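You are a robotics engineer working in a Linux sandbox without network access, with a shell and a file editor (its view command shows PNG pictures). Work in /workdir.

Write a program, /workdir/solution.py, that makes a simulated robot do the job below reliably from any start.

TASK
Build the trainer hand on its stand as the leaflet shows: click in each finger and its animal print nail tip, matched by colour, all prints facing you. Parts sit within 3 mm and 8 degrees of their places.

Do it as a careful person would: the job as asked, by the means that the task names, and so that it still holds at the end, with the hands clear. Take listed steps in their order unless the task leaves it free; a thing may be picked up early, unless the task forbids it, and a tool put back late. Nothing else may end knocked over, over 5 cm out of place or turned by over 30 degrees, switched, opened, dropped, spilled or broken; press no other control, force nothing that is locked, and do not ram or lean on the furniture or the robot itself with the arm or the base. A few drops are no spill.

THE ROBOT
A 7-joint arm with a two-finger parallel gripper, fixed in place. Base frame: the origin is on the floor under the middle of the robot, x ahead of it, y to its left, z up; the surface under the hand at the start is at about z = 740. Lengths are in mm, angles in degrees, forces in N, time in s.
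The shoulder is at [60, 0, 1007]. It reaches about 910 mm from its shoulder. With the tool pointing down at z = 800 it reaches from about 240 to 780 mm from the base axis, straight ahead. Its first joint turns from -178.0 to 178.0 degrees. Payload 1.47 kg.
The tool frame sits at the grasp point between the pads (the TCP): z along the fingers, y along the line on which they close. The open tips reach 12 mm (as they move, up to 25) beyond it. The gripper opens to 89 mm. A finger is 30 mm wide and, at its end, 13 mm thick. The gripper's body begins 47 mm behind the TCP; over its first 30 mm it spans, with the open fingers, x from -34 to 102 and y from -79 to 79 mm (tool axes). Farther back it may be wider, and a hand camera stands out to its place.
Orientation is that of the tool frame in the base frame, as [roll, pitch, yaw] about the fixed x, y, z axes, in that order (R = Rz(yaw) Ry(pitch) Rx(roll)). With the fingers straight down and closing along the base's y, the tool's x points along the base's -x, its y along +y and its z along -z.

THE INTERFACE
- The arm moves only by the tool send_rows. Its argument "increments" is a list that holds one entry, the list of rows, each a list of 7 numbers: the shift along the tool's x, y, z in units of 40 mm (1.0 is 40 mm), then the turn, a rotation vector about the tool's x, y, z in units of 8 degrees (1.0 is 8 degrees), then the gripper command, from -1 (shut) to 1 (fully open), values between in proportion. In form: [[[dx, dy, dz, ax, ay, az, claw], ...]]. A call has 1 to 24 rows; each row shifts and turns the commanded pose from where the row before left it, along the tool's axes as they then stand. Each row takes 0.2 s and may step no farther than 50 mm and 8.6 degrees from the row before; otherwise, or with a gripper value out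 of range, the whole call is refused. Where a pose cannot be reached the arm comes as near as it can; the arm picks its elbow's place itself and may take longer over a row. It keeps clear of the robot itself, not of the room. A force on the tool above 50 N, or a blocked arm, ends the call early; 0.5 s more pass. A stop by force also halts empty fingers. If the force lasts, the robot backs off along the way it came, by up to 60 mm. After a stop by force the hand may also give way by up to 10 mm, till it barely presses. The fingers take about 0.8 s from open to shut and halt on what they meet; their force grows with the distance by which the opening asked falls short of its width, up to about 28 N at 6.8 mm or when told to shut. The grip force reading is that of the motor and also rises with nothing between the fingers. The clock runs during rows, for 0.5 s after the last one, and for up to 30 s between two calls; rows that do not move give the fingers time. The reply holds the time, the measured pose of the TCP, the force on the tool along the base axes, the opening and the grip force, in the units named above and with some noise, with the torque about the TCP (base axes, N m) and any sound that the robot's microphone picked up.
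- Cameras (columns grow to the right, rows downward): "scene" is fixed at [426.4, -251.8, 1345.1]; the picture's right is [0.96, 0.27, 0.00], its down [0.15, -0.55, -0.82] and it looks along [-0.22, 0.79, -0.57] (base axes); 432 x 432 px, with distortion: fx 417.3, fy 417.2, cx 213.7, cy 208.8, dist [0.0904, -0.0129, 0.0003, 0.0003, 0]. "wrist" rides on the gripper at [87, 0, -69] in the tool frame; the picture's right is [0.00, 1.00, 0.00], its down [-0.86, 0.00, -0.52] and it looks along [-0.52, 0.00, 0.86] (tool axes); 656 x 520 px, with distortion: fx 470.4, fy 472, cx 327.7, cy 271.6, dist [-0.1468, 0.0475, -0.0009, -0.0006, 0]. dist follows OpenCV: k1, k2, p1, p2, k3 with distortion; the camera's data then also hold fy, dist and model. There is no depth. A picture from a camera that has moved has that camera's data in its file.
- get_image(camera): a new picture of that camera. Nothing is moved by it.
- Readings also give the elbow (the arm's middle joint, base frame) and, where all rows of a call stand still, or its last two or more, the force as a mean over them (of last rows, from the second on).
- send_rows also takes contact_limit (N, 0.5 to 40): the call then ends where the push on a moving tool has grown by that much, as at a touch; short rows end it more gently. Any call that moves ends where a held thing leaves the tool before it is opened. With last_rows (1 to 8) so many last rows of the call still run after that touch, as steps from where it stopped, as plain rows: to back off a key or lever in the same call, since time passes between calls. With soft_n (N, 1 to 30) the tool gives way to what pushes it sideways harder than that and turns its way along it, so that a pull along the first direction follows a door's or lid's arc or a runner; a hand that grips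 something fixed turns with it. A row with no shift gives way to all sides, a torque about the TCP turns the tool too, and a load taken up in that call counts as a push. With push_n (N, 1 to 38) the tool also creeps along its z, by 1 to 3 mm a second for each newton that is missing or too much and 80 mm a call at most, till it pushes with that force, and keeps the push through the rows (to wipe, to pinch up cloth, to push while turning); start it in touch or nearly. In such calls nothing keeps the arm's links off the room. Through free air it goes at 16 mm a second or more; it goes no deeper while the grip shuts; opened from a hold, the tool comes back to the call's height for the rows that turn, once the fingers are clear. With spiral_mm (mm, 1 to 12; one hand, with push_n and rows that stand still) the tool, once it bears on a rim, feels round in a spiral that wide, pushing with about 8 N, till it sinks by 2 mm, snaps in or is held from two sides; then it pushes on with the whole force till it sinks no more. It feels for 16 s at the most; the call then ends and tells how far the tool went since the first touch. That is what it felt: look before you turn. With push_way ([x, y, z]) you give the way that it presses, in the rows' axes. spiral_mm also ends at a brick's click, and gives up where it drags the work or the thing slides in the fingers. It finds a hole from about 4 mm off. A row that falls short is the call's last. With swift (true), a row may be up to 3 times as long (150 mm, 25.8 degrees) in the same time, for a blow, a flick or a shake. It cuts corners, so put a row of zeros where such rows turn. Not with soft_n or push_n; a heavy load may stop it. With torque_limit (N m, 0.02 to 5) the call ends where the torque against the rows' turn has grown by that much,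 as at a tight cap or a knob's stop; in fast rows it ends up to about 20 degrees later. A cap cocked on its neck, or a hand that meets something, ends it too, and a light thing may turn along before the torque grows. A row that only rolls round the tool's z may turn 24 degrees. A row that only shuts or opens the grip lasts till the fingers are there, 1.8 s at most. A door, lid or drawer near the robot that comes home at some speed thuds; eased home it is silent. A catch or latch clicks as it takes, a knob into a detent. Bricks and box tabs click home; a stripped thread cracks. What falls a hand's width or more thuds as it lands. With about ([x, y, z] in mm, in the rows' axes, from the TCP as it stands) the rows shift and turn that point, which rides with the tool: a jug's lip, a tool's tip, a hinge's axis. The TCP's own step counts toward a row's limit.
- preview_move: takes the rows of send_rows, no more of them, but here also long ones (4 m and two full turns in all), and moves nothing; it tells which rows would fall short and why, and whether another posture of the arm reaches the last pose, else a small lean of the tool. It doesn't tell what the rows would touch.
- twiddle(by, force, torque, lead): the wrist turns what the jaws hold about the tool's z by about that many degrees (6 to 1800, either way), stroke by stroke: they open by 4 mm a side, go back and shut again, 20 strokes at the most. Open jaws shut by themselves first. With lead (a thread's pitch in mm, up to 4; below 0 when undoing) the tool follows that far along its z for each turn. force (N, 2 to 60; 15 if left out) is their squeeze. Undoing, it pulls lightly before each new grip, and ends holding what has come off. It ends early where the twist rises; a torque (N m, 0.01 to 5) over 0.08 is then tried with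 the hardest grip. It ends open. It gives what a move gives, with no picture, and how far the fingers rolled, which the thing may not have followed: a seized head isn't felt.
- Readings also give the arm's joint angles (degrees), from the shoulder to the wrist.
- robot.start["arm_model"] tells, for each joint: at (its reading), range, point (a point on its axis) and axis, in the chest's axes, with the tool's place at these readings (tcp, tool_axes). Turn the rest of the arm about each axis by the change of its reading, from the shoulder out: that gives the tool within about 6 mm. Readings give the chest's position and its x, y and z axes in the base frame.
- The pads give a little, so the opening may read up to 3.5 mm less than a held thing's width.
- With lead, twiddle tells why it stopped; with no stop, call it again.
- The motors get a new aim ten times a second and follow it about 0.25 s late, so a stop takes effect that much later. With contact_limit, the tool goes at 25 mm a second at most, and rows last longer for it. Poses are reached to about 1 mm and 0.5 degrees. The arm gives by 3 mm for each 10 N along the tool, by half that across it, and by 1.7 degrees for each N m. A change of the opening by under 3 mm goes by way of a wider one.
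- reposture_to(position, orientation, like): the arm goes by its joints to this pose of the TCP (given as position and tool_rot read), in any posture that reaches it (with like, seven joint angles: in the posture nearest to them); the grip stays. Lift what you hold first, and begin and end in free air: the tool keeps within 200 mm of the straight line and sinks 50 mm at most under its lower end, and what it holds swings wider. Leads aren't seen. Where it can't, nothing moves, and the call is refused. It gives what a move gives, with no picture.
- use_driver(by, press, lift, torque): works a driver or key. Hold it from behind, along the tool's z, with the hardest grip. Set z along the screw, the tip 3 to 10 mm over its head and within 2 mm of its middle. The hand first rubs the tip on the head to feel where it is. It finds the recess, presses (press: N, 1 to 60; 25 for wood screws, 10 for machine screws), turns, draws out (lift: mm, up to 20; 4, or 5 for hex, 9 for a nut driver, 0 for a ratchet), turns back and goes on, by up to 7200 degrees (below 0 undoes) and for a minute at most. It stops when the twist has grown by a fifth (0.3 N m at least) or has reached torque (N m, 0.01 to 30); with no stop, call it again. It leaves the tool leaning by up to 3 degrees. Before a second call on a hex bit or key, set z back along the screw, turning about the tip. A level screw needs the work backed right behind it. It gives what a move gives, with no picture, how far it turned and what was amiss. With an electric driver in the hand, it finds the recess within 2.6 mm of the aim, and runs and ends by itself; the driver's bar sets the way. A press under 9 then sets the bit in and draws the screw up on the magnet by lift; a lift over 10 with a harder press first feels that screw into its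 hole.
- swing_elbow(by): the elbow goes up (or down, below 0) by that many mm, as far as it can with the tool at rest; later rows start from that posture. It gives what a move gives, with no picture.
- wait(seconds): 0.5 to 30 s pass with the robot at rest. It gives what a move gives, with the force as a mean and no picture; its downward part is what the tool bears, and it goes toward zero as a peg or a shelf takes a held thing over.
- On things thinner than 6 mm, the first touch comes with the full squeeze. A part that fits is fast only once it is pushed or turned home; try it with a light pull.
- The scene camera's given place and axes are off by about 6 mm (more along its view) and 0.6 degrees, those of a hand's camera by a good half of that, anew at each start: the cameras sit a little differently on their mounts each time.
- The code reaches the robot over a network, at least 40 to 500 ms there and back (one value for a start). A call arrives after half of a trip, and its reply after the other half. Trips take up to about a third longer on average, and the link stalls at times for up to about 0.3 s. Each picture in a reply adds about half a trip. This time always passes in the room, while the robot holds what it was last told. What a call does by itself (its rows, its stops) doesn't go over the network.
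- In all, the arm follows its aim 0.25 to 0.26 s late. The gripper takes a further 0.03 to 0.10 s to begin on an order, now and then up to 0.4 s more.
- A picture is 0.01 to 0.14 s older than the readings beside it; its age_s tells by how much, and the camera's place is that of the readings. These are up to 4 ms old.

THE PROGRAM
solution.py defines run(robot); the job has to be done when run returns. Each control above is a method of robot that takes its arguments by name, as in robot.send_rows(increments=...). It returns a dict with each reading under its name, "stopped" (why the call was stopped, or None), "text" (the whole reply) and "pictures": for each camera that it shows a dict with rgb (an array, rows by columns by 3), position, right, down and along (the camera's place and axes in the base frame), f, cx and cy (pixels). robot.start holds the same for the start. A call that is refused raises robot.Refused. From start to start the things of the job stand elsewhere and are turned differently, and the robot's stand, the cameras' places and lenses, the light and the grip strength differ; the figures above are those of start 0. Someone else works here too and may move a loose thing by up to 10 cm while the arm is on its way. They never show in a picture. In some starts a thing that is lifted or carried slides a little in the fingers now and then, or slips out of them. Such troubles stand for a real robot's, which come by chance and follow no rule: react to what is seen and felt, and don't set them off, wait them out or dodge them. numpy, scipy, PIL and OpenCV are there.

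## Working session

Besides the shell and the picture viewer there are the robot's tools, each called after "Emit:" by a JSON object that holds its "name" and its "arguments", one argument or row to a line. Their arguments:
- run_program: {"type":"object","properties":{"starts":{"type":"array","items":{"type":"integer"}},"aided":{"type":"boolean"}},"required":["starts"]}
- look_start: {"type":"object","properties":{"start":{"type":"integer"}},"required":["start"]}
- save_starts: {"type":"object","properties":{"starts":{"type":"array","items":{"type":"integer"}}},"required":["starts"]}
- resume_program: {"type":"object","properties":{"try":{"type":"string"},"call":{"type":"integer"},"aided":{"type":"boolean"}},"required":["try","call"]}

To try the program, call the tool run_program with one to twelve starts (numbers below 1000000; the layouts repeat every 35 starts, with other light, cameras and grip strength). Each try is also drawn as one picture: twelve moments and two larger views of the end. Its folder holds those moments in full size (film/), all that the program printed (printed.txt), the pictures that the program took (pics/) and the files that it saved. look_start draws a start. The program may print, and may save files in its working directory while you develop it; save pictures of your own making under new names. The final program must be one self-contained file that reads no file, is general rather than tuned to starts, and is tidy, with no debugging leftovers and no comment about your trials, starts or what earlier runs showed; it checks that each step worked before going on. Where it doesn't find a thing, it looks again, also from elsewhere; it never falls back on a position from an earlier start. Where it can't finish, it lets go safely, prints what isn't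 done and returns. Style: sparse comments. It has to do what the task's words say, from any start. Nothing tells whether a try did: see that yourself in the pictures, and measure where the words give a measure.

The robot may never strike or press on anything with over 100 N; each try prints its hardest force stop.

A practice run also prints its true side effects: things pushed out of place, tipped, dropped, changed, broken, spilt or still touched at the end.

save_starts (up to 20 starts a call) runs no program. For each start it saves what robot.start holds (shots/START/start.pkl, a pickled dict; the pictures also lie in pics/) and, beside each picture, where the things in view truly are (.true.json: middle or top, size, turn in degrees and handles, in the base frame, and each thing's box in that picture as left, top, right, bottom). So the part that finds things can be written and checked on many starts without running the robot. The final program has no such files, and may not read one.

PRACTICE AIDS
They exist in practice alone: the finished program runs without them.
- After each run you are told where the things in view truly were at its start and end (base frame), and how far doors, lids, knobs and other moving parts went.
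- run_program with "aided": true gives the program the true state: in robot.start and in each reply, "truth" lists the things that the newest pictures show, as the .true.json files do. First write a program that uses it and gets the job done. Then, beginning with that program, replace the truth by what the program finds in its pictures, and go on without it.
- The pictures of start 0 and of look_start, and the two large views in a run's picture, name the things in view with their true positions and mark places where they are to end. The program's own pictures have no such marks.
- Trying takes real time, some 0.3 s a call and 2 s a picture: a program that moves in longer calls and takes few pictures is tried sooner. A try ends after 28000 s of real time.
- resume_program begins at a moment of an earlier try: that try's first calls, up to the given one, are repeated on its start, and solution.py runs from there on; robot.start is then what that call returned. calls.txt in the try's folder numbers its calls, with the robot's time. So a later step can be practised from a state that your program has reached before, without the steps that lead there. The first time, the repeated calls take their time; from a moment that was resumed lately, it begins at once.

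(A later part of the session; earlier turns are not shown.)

Emit:
{"name": "run_program", "arguments": {
  "starts": [192,193,194,195,196,197,198,199,200,201,202,203]
}}

```text
start 192: the program ran to its end; ended at 1095 s after 578 calls; force stops 0; side effects: none; picture: runs/040_start192/film.png
truly, at the start (base frame, mm): hand stand middle [198.0, 376.0, 761.0], turned 43.0 degrees; trainer palm middle [21.0, 620.0, 802.0], turned -42.0 degrees; trainer thumb middle [31.0, 435.0, 750.0], turned -78.0 degrees; leopard nail tip middle [316.0, 203.0, 771.0], turned -69.0 degrees; trainer index finger middle [284.0, 455.0, 750.0], turned 61.0 degrees; zebra nail tip middle [278.0, 301.0, 771.0], turned -69.0 degrees; trainer middle finger middle [257.0, 574.0, 789.0], turned -45.0 degrees; tiger nail tip middle [328.0, 170.0, 771.0], turned -69.0 degrees; trainer ring finger middle [351.0, 480.0, 786.0], turned -45.0 degrees; snake nail tip middle [303.0, 236.0, 771.0], turned -69.0 degrees; trainer little finger middle [302.0, 601.0, 749.0], turned -151.0 degrees; cheetah nail tip middle [290.0, 269.0, 771.0], turned -69.0 degrees; tip holder middle [303.0, 236.0, 750.0], turned -69.0 degrees; finger holder middle [289.0, 543.0, 750.0], turned -45.0 degrees; purple stacking jar middle [578.0, 98.0, 756.0], turned 135.0 degrees; trainer hand leaflet middle [471.0, 641.0, 873.0], turned -50.0 degrees
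truly, at the end (base frame, mm): hand stand middle [198.0, 375.0, 761.0], turned -32.0 degrees; trainer palm middle [186.0, 383.0, 820.0], turned -35.0 degrees; trainer thumb middle [144.0, 412.0, 861.0], turned -35.0 degrees; leopard nail tip middle [137.0, 411.0, 886.0], turned -32.0 degrees; trainer index finger middle [169.0, 394.0, 905.0], turned -35.0 degrees; zebra nail tip middle [164.0, 392.0, 937.0], turned -36.0 degrees; trainer middle finger middle [189.0, 381.0, 912.0], turned -34.0 degrees; tiger nail tip middle [186.0, 377.0, 948.0], turned -33.0 degrees; trainer ring finger middle [208.0, 368.0, 906.0], turned -34.0 degrees; snake nail tip middle [206.0, 363.0, 939.0], turned -34.0 degrees; trainer little finger middle [228.0, 353.0, 895.0], turned -34.0 degrees; cheetah nail tip middle [228.0, 347.0, 920.0], turned -36.0 degrees; tip holder middle [301.0, 234.0, 750.0], turned -70.0 degrees; finger holder middle [288.0, 543.0, 750.0], turned -45.0 degrees
Setback: the arm did not get there
Setback: the arm did not get there
Setback: the thumb slipped out
Setback: the index finger was moved
Setback: the index finger slipped out
Setback: the leopard nail tip slipped out
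The hand is built.

start 193: the program ran to its end; ended at 1060 s after 482 calls; force stops 0; side effects: none; picture: runs/040_start193/film.png
truly, at the start (base frame, mm): hand stand middle [402.0, 421.0, 761.0], turned -54.0 degrees; trainer palm middle [222.0, 650.0, 802.0], turned 93.0 degrees; trainer thumb middle [305.0, 602.0, 749.0], turned 141.0 degrees; leopard nail tip middle [627.0, 295.0, 771.0], turned -19.0 degrees; trainer index finger middle [543.0, 590.0, 750.0], turned -155.0 degrees; zebra nail tip middle [527.0, 330.0, 771.0], turned -19.0 degrees; trainer middle finger middle [448.0, 572.0, 789.0], turned -54.0 degrees; tiger nail tip middle [660.0, 283.0, 771.0], turned -19.0 degrees; trainer ring finger middle [526.0, 465.0, 786.0], turned -54.0 degrees; snake nail tip middle [594.0, 306.0, 771.0], turned -19.0 degrees; trainer little finger middle [368.0, 663.0, 749.0], turned 14.0 degrees; cheetah nail tip middle [561.0, 318.0, 771.0], turned -19.0 degrees; tip holder middle [594.0, 307.0, 750.0], turned -19.0 degrees; finger holder middle [474.0, 537.0, 750.0], turned -54.0 degrees; purple stacking jar middle [755.0, 133.0, 756.0], turned 135.0 degrees
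truly, at the end (base frame, mm): hand stand middle [402.0, 421.0, 761.0], turned -55.0 degrees; trainer palm middle [393.0, 433.0, 820.0], turned -52.0 degrees; trainer thumb middle [361.0, 474.0, 861.0], turned -52.0 degrees; leopard nail tip middle [354.0, 475.0, 886.0], turned -50.0 degrees; trainer index finger middle [380.0, 449.0, 905.0], turned -52.0 degrees; zebra nail tip middle [375.0, 448.0, 937.0], turned -52.0 degrees; trainer middle finger middle [395.0, 430.0, 912.0], turned -52.0 degrees; tiger nail tip middle [391.0, 427.0, 948.0], turned -49.0 degrees; trainer ring finger middle [409.0, 412.0, 906.0], turned -52.0 degrees; snake nail tip middle [406.0, 409.0, 939.0], turned -54.0 degrees; trainer little finger middle [424.0, 392.0, 895.0], turned -53.0 degrees; cheetah nail tip middle [422.0, 386.0, 920.0], turned -56.0 degrees; finger holder middle [476.0, 534.0, 750.0], turned -54.0 degrees; tip holder middle [592.0, 304.0, 750.0], turned -19.0 degrees
The hand is built.

start 194: the program ran to its end; ended at 731 s after 416 calls; force stops 0; side effects: none; picture: runs/040_start194/film.png
truly, at the start (base frame, mm): hand stand middle [310.0, 378.0, 761.0], turned 48.0 degrees; trainer palm middle [142.0, 609.0, 802.0], turned -36.0 degrees; trainer thumb middle [177.0, 438.0, 749.0], turned -148.0 degrees; leopard nail tip middle [566.0, 336.0, 771.0], turned -15.0 degrees; trainer index finger middle [245.0, 488.0, 750.0], turned 50.0 degrees; zebra nail tip middle [464.0, 364.0, 771.0], turned -15.0 degrees; trainer middle finger middle [328.0, 574.0, 789.0], turned -45.0 degrees; tiger nail tip middle [600.0, 326.0, 771.0], turned -15.0 degrees; trainer ring finger middle [422.0, 480.0, 786.0], turned -45.0 degrees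; snake nail tip middle [532.0, 345.0, 771.0], turned -15.0 degrees; trainer little finger middle [465.0, 521.0, 749.0], turned -148.0 degrees; cheetah nail tip middle [498.0, 354.0, 771.0], turned -15.0 degrees
truly, at the end (base frame, mm): hand stand middle [309.0, 378.0, 761.0], turned 135.0 degrees; trainer palm middle [298.0, 387.0, 820.0], turned -41.0 degrees; trainer thumb middle [260.0, 421.0, 861.0], turned -41.0 degrees; leopard nail tip middle [252.0, 421.0, 887.0], turned -36.0 degrees; trainer index finger middle [283.0, 401.0, 905.0], turned -41.0 degrees; zebra nail tip middle [278.0, 399.0, 937.0], turned -40.0 degrees; trainer middle finger middle [301.0, 385.0, 912.0], turned -40.0 degrees; tiger nail tip middle [298.0, 382.0, 948.0], turned -40.0 degrees; trainer ring finger middle [318.0, 370.0, 906.0], turned -41.0 degrees; snake nail tip middle [317.0, 365.0, 939.0], turned -41.0 degrees; trainer little finger middle [337.0, 353.0, 895.0], turned -42.0 degrees; cheetah nail tip middle [337.0, 347.0, 920.0], turned -42.0 degrees; finger holder middle [359.0, 543.0, 750.0], turned -45.0 degrees; tip holder middle [532.0, 343.0, 750.0], turned -15.0 degrees
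Setback: the arm did not get there
Setback: the arm did not get there
The hand is built.

start 195: the program ran to its end; ended at 686 s after 372 calls; force stops 0; side effects: none; picture: runs/040_start195/film.png
truly, at the start (base frame, mm): hand stand middle [377.0, 373.0, 761.0], turned -40.0 degrees; trainer palm middle [289.0, 312.0, 802.0], turned 131.0 degrees; trainer thumb middle [567.0, 378.0, 750.0], turned -125.0 degrees; leopard nail tip middle [509.0, 160.0, 771.0], turned -51.0 degrees; trainer index finger middle [545.0, 532.0, 750.0], turned -170.0 degrees; zebra nail tip middle [442.0, 242.0, 771.0], turned -51.0 degrees; trainer middle finger middle [434.0, 539.0, 789.0], turned -45.0 degrees; tiger nail tip middle [531.0, 133.0, 771.0], turned -51.0 degrees; trainer ring finger middle [528.0, 445.0, 786.0], turned -45.0 degrees; snake nail tip middle [487.0, 188.0, 771.0], turned -51.0 degrees; trainer little finger middle [427.0, 448.0, 748.0], turned 28.0 degrees; cheetah nail tip middle [464.0, 215.0, 771.0], turned -51.0 degrees; finger holder middle [465.0, 508.0, 750.0], turned -45.0 degrees
truly, at the end (base frame, mm): hand stand middle [377.0, 373.0, 761.0], turned -40.0 degrees; trainer palm middle [366.0, 382.0, 820.0], turned -41.0 degrees; trainer thumb middle [327.0, 416.0, 861.0], turned -42.0 degrees; leopard nail tip middle [320.0, 416.0, 886.0], turned -40.0 degrees; trainer index finger middle [350.0, 396.0, 905.0], turned -41.0 degrees; zebra nail tip middle [346.0, 394.0, 937.0], turned -42.0 degrees; trainer middle finger middle [368.0, 380.0, 912.0], turned -41.0 degrees; tiger nail tip middle [365.0, 377.0, 948.0], turned -42.0 degrees; trainer ring finger middle [386.0, 365.0, 906.0], turned -41.0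 degrees; snake nail tip middle [384.0, 360.0, 939.0], turned -40.0 degrees; trainer little finger middle [404.0, 348.0, 895.0], turned -42.0 degrees; cheetah nail tip middle [404.0, 342.0, 920.0], turned -45.0 degrees; tip holder middle [485.0, 186.0, 750.0], turned -51.0 degrees; finger holder middle [465.0, 507.0, 750.0], turned -45.0 degrees
The hand is built.

start 196: the program ran to its end; ended at 743 s after 417 calls; force stops 0; side effects: none; picture: runs/040_start196/film.png
truly, at the start (base frame, mm): hand stand middle [275.0, 435.0, 761.0], turned 54.0 degrees; trainer palm middle [73.0, 676.0, 802.0], turned -144.0 degrees; trainer thumb middle [197.0, 599.0, 750.0], turned 32.0 degrees; leopard nail tip middle [510.0, 298.0, 771.0], turned -37.0 degrees; trainer index finger middle [379.0, 692.0, 750.0], turned -116.0 degrees; zebra nail tip middle [426.0, 361.0, 771.0], turned -37.0 degrees; trainer middle finger middle [328.0, 645.0, 789.0], turned -45.0 degrees; tiger nail tip middle [538.0, 277.0, 771.0], turned -37.0 degrees; trainer ring finger middle [422.0, 551.0, 786.0], turned -45.0 degrees; snake nail tip middle [482.0, 319.0, 771.0], turned -37.0 degrees; trainer little finger middle [321.0, 553.0, 748.0], turned -13.0 degrees; cheetah nail tip middle [454.0, 340.0, 771.0], turned -37.0 degrees
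truly, at the end (base frame, mm): hand stand middle [275.0, 436.0, 761.0], turned 139.0 degrees; trainer palm middle [264.0, 445.0, 820.0], turned -43.0 degrees; trainer thumb middle [227.0, 480.0, 861.0], turned -43.0 degrees; leopard nail tip middle [220.0, 480.0, 886.0], turned -40.0 degrees; trainer index finger middle [249.0, 459.0, 905.0], turned -42.0 degrees; zebra nail tip middle [244.0, 457.0, 937.0], turned -42.0 degrees; trainer middle finger middle [267.0, 443.0, 912.0], turned -43.0 degrees; tiger nail tip middle [263.0, 439.0, 948.0], turned -40.0 degrees; trainer ring finger middle [283.0, 427.0, 906.0], turned -43.0 degrees; snake nail tip middle [281.0, 423.0, 939.0], turned -43.0 degrees; trainer little finger middle [302.0, 410.0, 895.0], turned -44.0 degrees; cheetah nail tip middle [301.0, 404.0, 920.0], turned -44.0 degrees; tip holder middle [481.0, 317.0, 750.0], turned -36.0 degrees; finger holder middle [360.0, 614.0, 750.0], turned -45.0 degrees
The hand is built.

start 197: the program ran to its end; ended at 1416 s after 614 calls; force stops 0; side effects: none; picture: runs/040_start197/film.png
truly, at the start (base frame, mm): hand stand middle [276.0, 376.0, 761.0], turned -55.0 degrees; trainer palm middle [220.0, 637.0, 802.0], turned 27.0 degrees; trainer thumb middle [403.0, 277.0, 749.0], turned -137.0 degrees; leopard nail tip middle [549.0, 278.0, 771.0], turned -50.0 degrees; trainer index finger middle [338.0, 459.0, 750.0], turned -144.0 degrees; trainer middle finger middle [363.0, 539.0, 789.0], turned -45.0 degrees; tiger nail tip middle [572.0, 251.0, 771.0], turned -50.0 degrees; trainer ring finger middle [457.0, 445.0, 786.0], turned -45.0 degrees; snake nail tip middle [526.0, 305.0, 771.0], turned -50.0 degrees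; trainer little finger middle [394.0, 381.0, 749.0], turned 14.0 degrees; purple stacking jar middle [684.0, 62.0, 756.0], turned 135.0 degrees; tower lid middle [748.0, 140.0, 747.0], turned 135.0 degrees; tip holder middle [527.0, 305.0, 750.0], turned -50.0 degrees; marble foot middle [798.0, -37.0, 751.0], turned -45.0 degrees
truly, at the end (base frame, mm): hand stand middle [277.0, 377.0, 761.0], turned -43.0 degrees; trainer palm middle [266.0, 387.0, 820.0], turned -43.0 degrees; trainer thumb middle [229.0, 422.0, 861.0], turned -44.0 degrees; leopard nail tip middle [221.0, 422.0, 886.0], turned -44.0 degrees; trainer index finger middle [251.0, 401.0, 905.0], turned -42.0 degrees; zebra nail tip middle [246.0, 399.0, 937.0], turned -41.0 degrees; trainer middle finger middle [269.0, 384.0, 912.0], turned -43.0 degrees; tiger nail tip middle [265.0, 381.0, 948.0], turned -41.0 degrees; trainer ring finger middle [285.0, 369.0, 906.0], turned -43.0 degrees; snake nail tip middle [283.0, 365.0, 939.0], turned -45.0 degrees; trainer little finger middle [304.0, 352.0, 895.0], turned -43.0 degrees; cheetah nail tip middle [303.0, 346.0, 920.0], turned -46.0 degrees; finger holder middle [395.0, 508.0, 750.0], turned -45.0 degrees
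Setback: the index finger was moved
Setback: the snake nail tip slipped out
Setback: the arm has no room
Setback: the snake nail tip slipped out
The hand is built.

start 198: the program ran to its end; ended at 1176 s after 633 calls; force stops 0; side effects: none; picture: runs/040_start198/film.png
truly, at the start (base frame, mm): hand stand middle [390.0, 389.0, 761.0], turned 48.0 degrees; trainer palm middle [283.0, 487.0, 802.0], turned -41.0 degrees; trainer thumb middle [384.0, 744.0, 750.0], turned -156.0 degrees; leopard nail tip middle [589.0, 221.0, 771.0], turned -34.0 degrees; trainer index finger middle [589.0, 594.0, 750.0], turned 46.0 degrees; zebra nail tip middle [502.0, 280.0, 771.0], turned -34.0 degrees; trainer middle finger middle [462.0, 554.0, 789.0], turned -43.0 degrees; tiger nail tip middle [618.0, 201.0, 771.0], turned -34.0 degrees; trainer ring finger middle [559.0, 463.0, 786.0], turned -43.0 degrees; snake nail tip middle [560.0, 241.0, 771.0], turned -34.0 degrees; trainer little finger middle [496.0, 653.0, 749.0], turned 157.0 degrees; cheetah nail tip middle [531.0, 261.0, 771.0], turned -34.0 degrees; tip holder middle [560.0, 241.0, 750.0], turned -34.0 degrees
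truly, at the end (base frame, mm): hand stand middle [390.0, 388.0, 761.0], turned 132.0 degrees; trainer palm middle [381.0, 399.0, 820.0], turned -48.0 degrees; trainer thumb middle [347.0, 437.0, 861.0], turned -50.0 degrees; leopard nail tip middle [340.0, 438.0, 886.0], turned -48.0 degrees; trainer index finger middle [367.0, 414.0, 905.0], turned -49.0 degrees; zebra nail tip middle [362.0, 413.0, 937.0], turned -50.0 degrees; trainer middle finger middle [383.0, 396.0, 912.0], turned -48.0 degrees; tiger nail tip middle [379.0, 394.0, 948.0], turned -46.0 degrees; trainer ring finger middle [398.0, 379.0, 906.0], turned -48.0 degrees; snake nail tip middle [395.0, 375.0, 939.0], turned -50.0 degrees; trainer little finger middle [415.0, 360.0, 895.0], turned -48.0 degrees; cheetah nail tip middle [414.0, 354.0, 920.0], turned -47.0 degrees; tip holder middle [555.0, 236.0, 750.0], turned -32.0 degrees; finger holder middle [495.0, 524.0, 750.0], turned -43.0 degrees
Setback: the thumb slipped out
Setback: the little finger slipped out
Setback: the arm did not get there
Setback: the arm did not get there
Setback: the cheetah nail tip slipped out
The hand is built.

start 199: the program ran to its end; ended at 919 s after 483 calls; force stops 0; side effects: none; picture: runs/040_start199/film.png
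truly, at the start (base frame, mm): hand stand middle [400.0, 319.0, 761.0], turned 22.0 degrees; trainer palm middle [305.0, 590.0, 802.0], turned -3.0 degrees; trainer thumb middle [646.0, 476.0, 749.0], turned 156.0 degrees; leopard nail tip middle [649.0, 282.0, 771.0], turned -27.0 degrees; trainer index finger middle [513.0, 626.0, 750.0], turned 51.0 degrees; zebra nail tip middle [555.0, 330.0, 771.0], turned -27.0 degrees; trainer middle finger middle [469.0, 574.0, 789.0], turned -45.0 degrees; tiger nail tip middle [680.0, 265.0, 771.0], turned -27.0 degrees; trainer ring finger middle [563.0, 480.0, 786.0], turned -45.0 degrees; snake nail tip middle [617.0, 298.0, 771.0], turned -27.0 degrees; trainer little finger middle [425.0, 485.0, 749.0], turned -176.0 degrees; cheetah nail tip middle [586.0, 314.0, 771.0], turned -27.0 degrees; tip holder middle [618.0, 298.0, 750.0], turned -27.0 degrees
truly, at the end (base frame, mm): hand stand middle [399.0, 319.0, 761.0], turned -45.0 degrees; trainer palm middle [389.0, 329.0, 820.0], turned -46.0 degrees; trainer thumb middle [354.0, 366.0, 861.0], turned -45.0 degrees; leopard nail tip middle [346.0, 366.0, 886.0], turned -42.0 degrees; trainer index finger middle [375.0, 343.0, 905.0], turned -45.0 degrees; zebra nail tip middle [369.0, 343.0, 937.0], turned -46.0 degrees; trainer middle finger middle [391.0, 326.0, 912.0], turned -45.0 degrees; tiger nail tip middle [388.0, 323.0, 948.0], turned -46.0 degrees; trainer ring finger middle [407.0, 310.0, 906.0], turned -46.0 degrees; snake nail tip middle [405.0, 305.0, 939.0], turned -44.0 degrees; trainer little finger middle [425.0, 291.0, 895.0], turned -46.0 degrees; cheetah nail tip middle [424.0, 286.0, 920.0], turned -48.0 degrees; tip holder middle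 [616.0, 296.0, 750.0], turned -28.0 degrees
Setback: a closer look shows no way to grip the index finger
The hand is built.

start 200: the program ran to its end; ended at 739 s after 391 calls; force stops 0; side effects: none; picture: runs/040_start200/film.png
truly, at the start (base frame, mm): hand stand middle [311.0, 385.0, 761.0], turned -114.0 degrees; trainer palm middle [157.0, 542.0, 802.0], turned 102.0 degrees; trainer thumb middle [574.0, 371.0, 750.0], turned 21.0 degrees; leopard nail tip middle [582.0, 243.0, 771.0], turned -17.0 degrees; trainer index finger middle [501.0, 591.0, 750.0], turned 48.0 degrees; zebra nail tip middle [482.0, 275.0, 771.0], turned -17.0 degrees; trainer middle finger middle [399.0, 574.0, 789.0], turned -45.0 degrees; tiger nail tip middle [616.0, 232.0, 771.0], turned -17.0 degrees; trainer ring finger middle [493.0, 480.0, 786.0], turned -45.0 degrees; snake nail tip middle [549.0, 253.0, 771.0], turned -17.0 degrees; trainer little finger middle [382.0, 505.0, 749.0], turned -173.0 degrees; cheetah nail tip middle [515.0, 264.0, 771.0], turned -17.0 degrees; tip holder middle [549.0, 254.0, 750.0], turned -17.0 degrees; finger holder middle [430.0, 543.0, 750.0], turned -45.0 degrees; purple stacking jar middle [720.0, 98.0, 756.0], turned 135.0 degrees
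truly, at the end (base frame, mm): hand stand middle [311.0, 385.0, 761.0], turned -45.0 degrees; trainer palm middle [300.0, 394.0, 820.0], turned -43.0 degrees; trainer thumb middle [263.0, 430.0, 861.0], turned -44.0 degrees; leopard nail tip middle [256.0, 430.0, 886.0], turned -42.0 degrees; trainer index finger middle [285.0, 408.0, 905.0], turned -43.0 degrees; zebra nail tip middle [280.0, 407.0, 937.0], turned -43.0 degrees; trainer middle finger middle [303.0, 392.0, 912.0], turned -44.0 degrees; tiger nail tip middle [299.0, 389.0, 948.0], turned -45.0 degrees; trainer ring finger middle [319.0, 376.0, 906.0], turned -43.0 degrees; snake nail tip middle [318.0, 372.0, 939.0], turned -42.0 degrees; trainer little finger middle [338.0, 359.0, 895.0], turned -43.0 degrees; cheetah nail tip middle [337.0, 353.0, 921.0], turned -43.0 degrees; finger holder middle [430.0, 543.0, 750.0], turned -45.0 degrees
The hand is built.

start 201: the program ran to its end; ended at 633 s after 344 calls; force stops 0; side effects: none; picture: runs/040_start201/film.png
truly, at the start (base frame, mm): hand stand middle [186.0, 395.0, 761.0], turned -42.0 degrees; trainer palm middle [76.0, 488.0, 802.0], turned -93.0 degrees; trainer thumb middle [381.0, 536.0, 750.0], turned -64.0 degrees; leopard nail tip middle [370.0, 390.0, 771.0], turned -47.0 degrees; trainer index finger middle [211.0, 513.0, 750.0], turned -136.0 degrees; zebra nail tip middle [297.0, 466.0, 771.0], turned -47.0 degrees; trainer middle finger middle [164.0, 662.0, 789.0], turned -47.0 degrees; tiger nail tip middle [394.0, 364.0, 771.0], turned -47.0 degrees; trainer ring finger middle [256.0, 565.0, 786.0], turned -47.0 degrees; snake nail tip middle [346.0, 415.0, 771.0], turned -47.0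 degrees; trainer little finger middle [344.0, 608.0, 749.0], turned 74.0 degrees; cheetah nail tip middle [321.0, 441.0, 771.0], turned -47.0 degrees; tip holder middle [346.0, 415.0, 750.0], turned -47.0 degrees; finger holder middle [195.0, 630.0, 750.0], turned -47.0 degrees; trainer hand leaflet middle [485.0, 693.0, 873.0], turned -47.0 degrees; purple stacking jar middle [543.0, 133.0, 756.0], turned 135.0 degrees
truly, at the end (base frame, mm): hand stand middle [186.0, 395.0, 761.0], turned -42.0 degrees; trainer palm middle [175.0, 404.0, 820.0], turned -39.0 degrees; trainer thumb middle [135.0, 437.0, 861.0], turned -39.0 degrees; leopard nail tip middle [128.0, 437.0, 886.0], turned -37.0 degrees; trainer index finger middle [159.0, 417.0, 905.0], turned -38.0 degrees; zebra nail tip middle [154.0, 416.0, 937.0], turned -36.0 degrees; trainer middle finger middle [178.0, 402.0, 912.0], turned -40.0 degrees; tiger nail tip middle [175.0, 399.0, 948.0], turned -39.0 degrees; trainer ring finger middle [196.0, 388.0, 906.0], turned -39.0 degrees; snake nail tip middle [193.0, 384.0, 939.0], turned -40.0 degrees; trainer little finger middle [215.0, 372.0, 895.0], turned -39.0 degrees; cheetah nail tip middle [215.0, 366.0, 920.0], turned -38.0 degrees; tip holder middle [344.0, 413.0, 750.0], turned -46.0 degrees
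The hand is built.

start 202: the program ran to its end; ended at 798 s after 423 calls; force stops 0; side effects: none; picture: runs/040_start202/film.png
truly, at the start (base frame, mm): hand stand middle [366.0, 353.0, 761.0], turned -102.0 degrees; trainer palm middle [245.0, 538.0, 802.0], turned -36.0 degrees; trainer thumb middle [372.0, 621.0, 750.0], turned -161.0 degrees; leopard nail tip middle [535.0, 195.0, 771.0], turned -41.0 degrees; trainer index finger middle [568.0, 421.0, 750.0], turned -131.0 degrees; zebra nail tip middle [456.0, 265.0, 771.0], turned -41.0 degrees; trainer middle finger middle [399.0, 504.0, 789.0], turned -45.0 degrees; tiger nail tip middle [562.0, 172.0, 771.0], turned -41.0 degrees; trainer ring finger middle [493.0, 410.0, 786.0], turned -45.0 degrees; snake nail tip middle [509.0, 218.0, 771.0], turned -41.0 degrees; trainer little finger middle [475.0, 544.0, 749.0], turned 62.0 degrees; cheetah nail tip middle [482.0, 241.0, 771.0], turned -41.0 degrees; tip holder middle [509.0, 219.0, 750.0], turned -41.0 degrees; purple stacking jar middle [720.0, 27.0, 756.0], turned 135.0 degrees
truly, at the end (base frame, mm): hand stand middle [366.0, 354.0, 761.0], turned -48.0 degrees; trainer palm middle [356.0, 365.0, 820.0], turned -49.0 degrees; trainer thumb middle [323.0, 404.0, 861.0], turned -49.0 degrees; leopard nail tip middle [316.0, 405.0, 886.0], turned -48.0 degrees; trainer index finger middle [343.0, 380.0, 905.0], turned -48.0 degrees; zebra nail tip middle [337.0, 379.0, 937.0], turned -49.0 degrees; trainer middle finger middle [358.0, 362.0, 912.0], turned -49.0 degrees; tiger nail tip middle [355.0, 359.0, 948.0], turned -49.0 degrees; trainer ring finger middle [373.0, 345.0, 906.0], turned -49.0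 degrees; snake nail tip middle [370.0, 341.0, 939.0], turned -51.0 degrees; trainer little finger middle [390.0, 326.0, 895.0], turned -49.0 degrees; cheetah nail tip middle [389.0, 320.0, 920.0], turned -50.0 degrees; finger holder middle [430.0, 472.0, 750.0], turned -45.0 degrees; tip holder middle [507.0, 216.0, 750.0], turned -41.0 degrees
The hand is built.

start 203: the program ran to its end; ended at 2062 s after 935 calls; force stops 0; side effects: none; picture: runs/040_start203/film.png
truly, at the start (base frame, mm): hand stand middle [277.0, 459.0, 761.0], turned 149.0 degrees; trainer palm middle [173.0, 601.0, 802.0], turned -77.0 degrees; trainer thumb middle [473.0, 508.0, 750.0], turned 23.0 degrees; leopard nail tip middle [538.0, 293.0, 771.0], turned -7.0 degrees; trainer index finger middle [455.0, 549.0, 749.0], turned -80.0 degrees; zebra nail tip middle [434.0, 305.0, 771.0], turned -7.0 degrees; trainer middle finger middle [328.0, 574.0, 789.0], turned -45.0 degrees; tiger nail tip middle [573.0, 289.0, 771.0], turned -7.0 degrees; trainer ring finger middle [422.0, 480.0, 786.0], turned -45.0 degrees; snake nail tip middle [504.0, 297.0, 771.0], turned -7.0 degrees; trainer little finger middle [397.0, 605.0, 749.0], turned 138.0 degrees; cheetah nail tip middle [469.0, 301.0, 771.0], turned -7.0 degrees
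truly, at the end (base frame, mm): hand stand middle [277.0, 459.0, 761.0], turned 149.0 degrees; trainer palm middle [265.0, 466.0, 820.0], turned -28.0 degrees; trainer thumb middle [220.0, 490.0, 861.0], turned -27.0 degrees; leopard nail tip middle [213.0, 488.0, 886.0], turned -25.0 degrees; trainer index finger middle [247.0, 475.0, 905.0], turned -28.0 degrees; zebra nail tip middle [242.0, 472.0, 937.0], turned -26.0 degrees; trainer middle finger middle [268.0, 464.0, 912.0], turned -26.0 degrees; tiger nail tip middle [265.0, 460.0, 948.0], turned -25.0 degrees; trainer ring finger middle [288.0, 453.0, 906.0], turned -28.0 degrees; snake nail tip middle [287.0, 449.0, 939.0], turned -29.0 degrees; trainer little finger middle [310.0, 441.0, 895.0], turned -28.0 degrees; cheetah nail tip middle [311.0, 435.0, 920.0], turned -28.0 degrees; finger holder middle [359.0, 542.0, 750.0], turned -45.0 degrees; tip holder middle [500.0, 292.0, 750.0], turned -4.0 degrees
Setback: the zebra nail tip slipped out
Setback: a closer look does not show the zebra nail tip
Setback: a closer look does not show the zebra nail tip
Setback: a closer look does not show the zebra nail tip
Setback: a closer look does not show the zebra nail tip
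Setback: a closer look does not show the zebra nail tip
Setback: a closer look does not show the zebra nail tip
Setback: the snake nail tip slipped out
Setback: the arm has no room
Setback: the zebra nail tip slipped out
Setback: the zebra nail tip slipped out
The hand is built.
```

```bash
cd /workdir; cmp solution.py /tmp/solution_040.py && echo same; wc -l solution.py; python3 -m py_compile solution.py && echo ok; grep -nE "open\(|pickle|truth|imwrite|\.save\(|np\.load" solution.py; echo ---; grep -n "#" solution.py | head -60; ls runs | tail -14; ls runs/040_start203
```

```text
same
2191 solution.py
ok
---
24:# ---------------------------------------------------------------- geometry
90:# ---------------------------------------------------------------- the kit's shapes
99:# height, middle, half width and half thickness
107:# middle line and radius at equal steps from the band to the dome
340:# ---------------------------------------------------------------- pictures
624:# ---------------------------------------------------------------- the arm
925:# ---------------------------------------------------------------- what is on the table
1218:# ---------------------------------------------------------------- grasps
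1501:        # efforts are guessed, and worked out only along the cheapest way
1531:# ---------------------------------------------------------------- the job
1549:    # ------------------------------------------------------------ looking
1699:    # ------------------------------------------------------------ handling
1760:        # a hard squeeze on its edges would shoot a nail tip out of the jaws
1998:    # ------------------------------------------------------------ the steps
2106:        if self.stale and self.load is not palm:  # a held palm blocks the view
039_start184
039_start190
040_start192
040_start193
040_start194
040_start195
040_start196
040_start197
040_start198
040_start199
040_start200
040_start201
040_start202
040_start203
calls.txt
film
film.png
pics
printed.txt
solution.py
```

View /workdir/runs/040_start203/film.png

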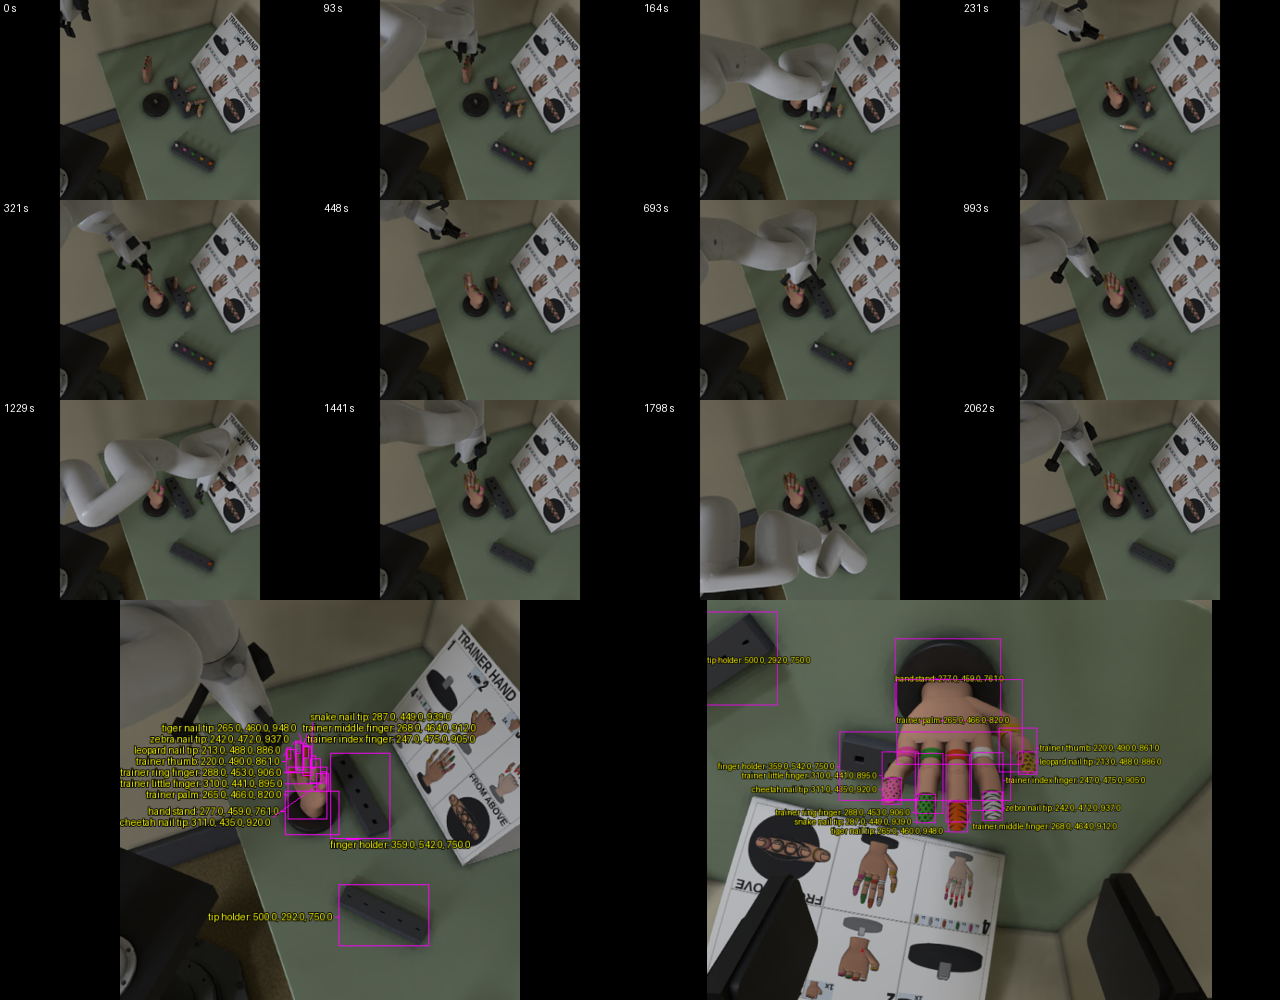

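```bash
cd /workdir; for s in 192 193 194 195 196 197 198 199 200 201 202 203; do echo "== $s"; cmp runs/040_start$s/solution.py solution.py; tail -n 25 runs/040_start$s/printed.txt | cut -c1-170; done
```

```text
== 192
Setback: the arm did not get there
Setback: the arm did not get there
Setback: the thumb slipped out
Setback: the index finger was moved
Setback: the index finger slipped out
Setback: the leopard nail tip slipped out
The hand is built.
== 193
The hand is built.
== 194
Setback: the arm did not get there
Setback: the arm did not get there
The hand is built.
== 195
The hand is built.
== 196
The hand is built.
== 197
Setback: the index finger was moved
Setback: the snake nail tip slipped out
Setback: the arm has no room
Setback: the snake nail tip slipped out
The hand is built.
== 198
Setback: the thumb slipped out
Setback: the little finger slipped out
Setback: the arm did not get there
Setback: the arm did not get there
Setback: the cheetah nail tip slipped out
The hand is built.
== 199
Setback: a closer look shows no way to grip the index finger
The hand is built.
== 200
The hand is built.
== 201
The hand is built.
== 202
The hand is built.
== 203
Setback: the zebra nail tip slipped out
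Setback: a closer look does not show the zebra nail tip
Setback: a closer look does not show the zebra nail tip
Setback: a closer look does not show the zebra nail tip
Setback: a closer look does not show the zebra nail tip
Setback: a closer look does not show the zebra nail tip
Setback: a closer look does not show the zebra nail tip
Setback: the snake nail tip slipped out
Setback: the arm has no room
Setback: the zebra nail tip slipped out
Setback: the zebra nail tip slipped out
The hand is built.
```

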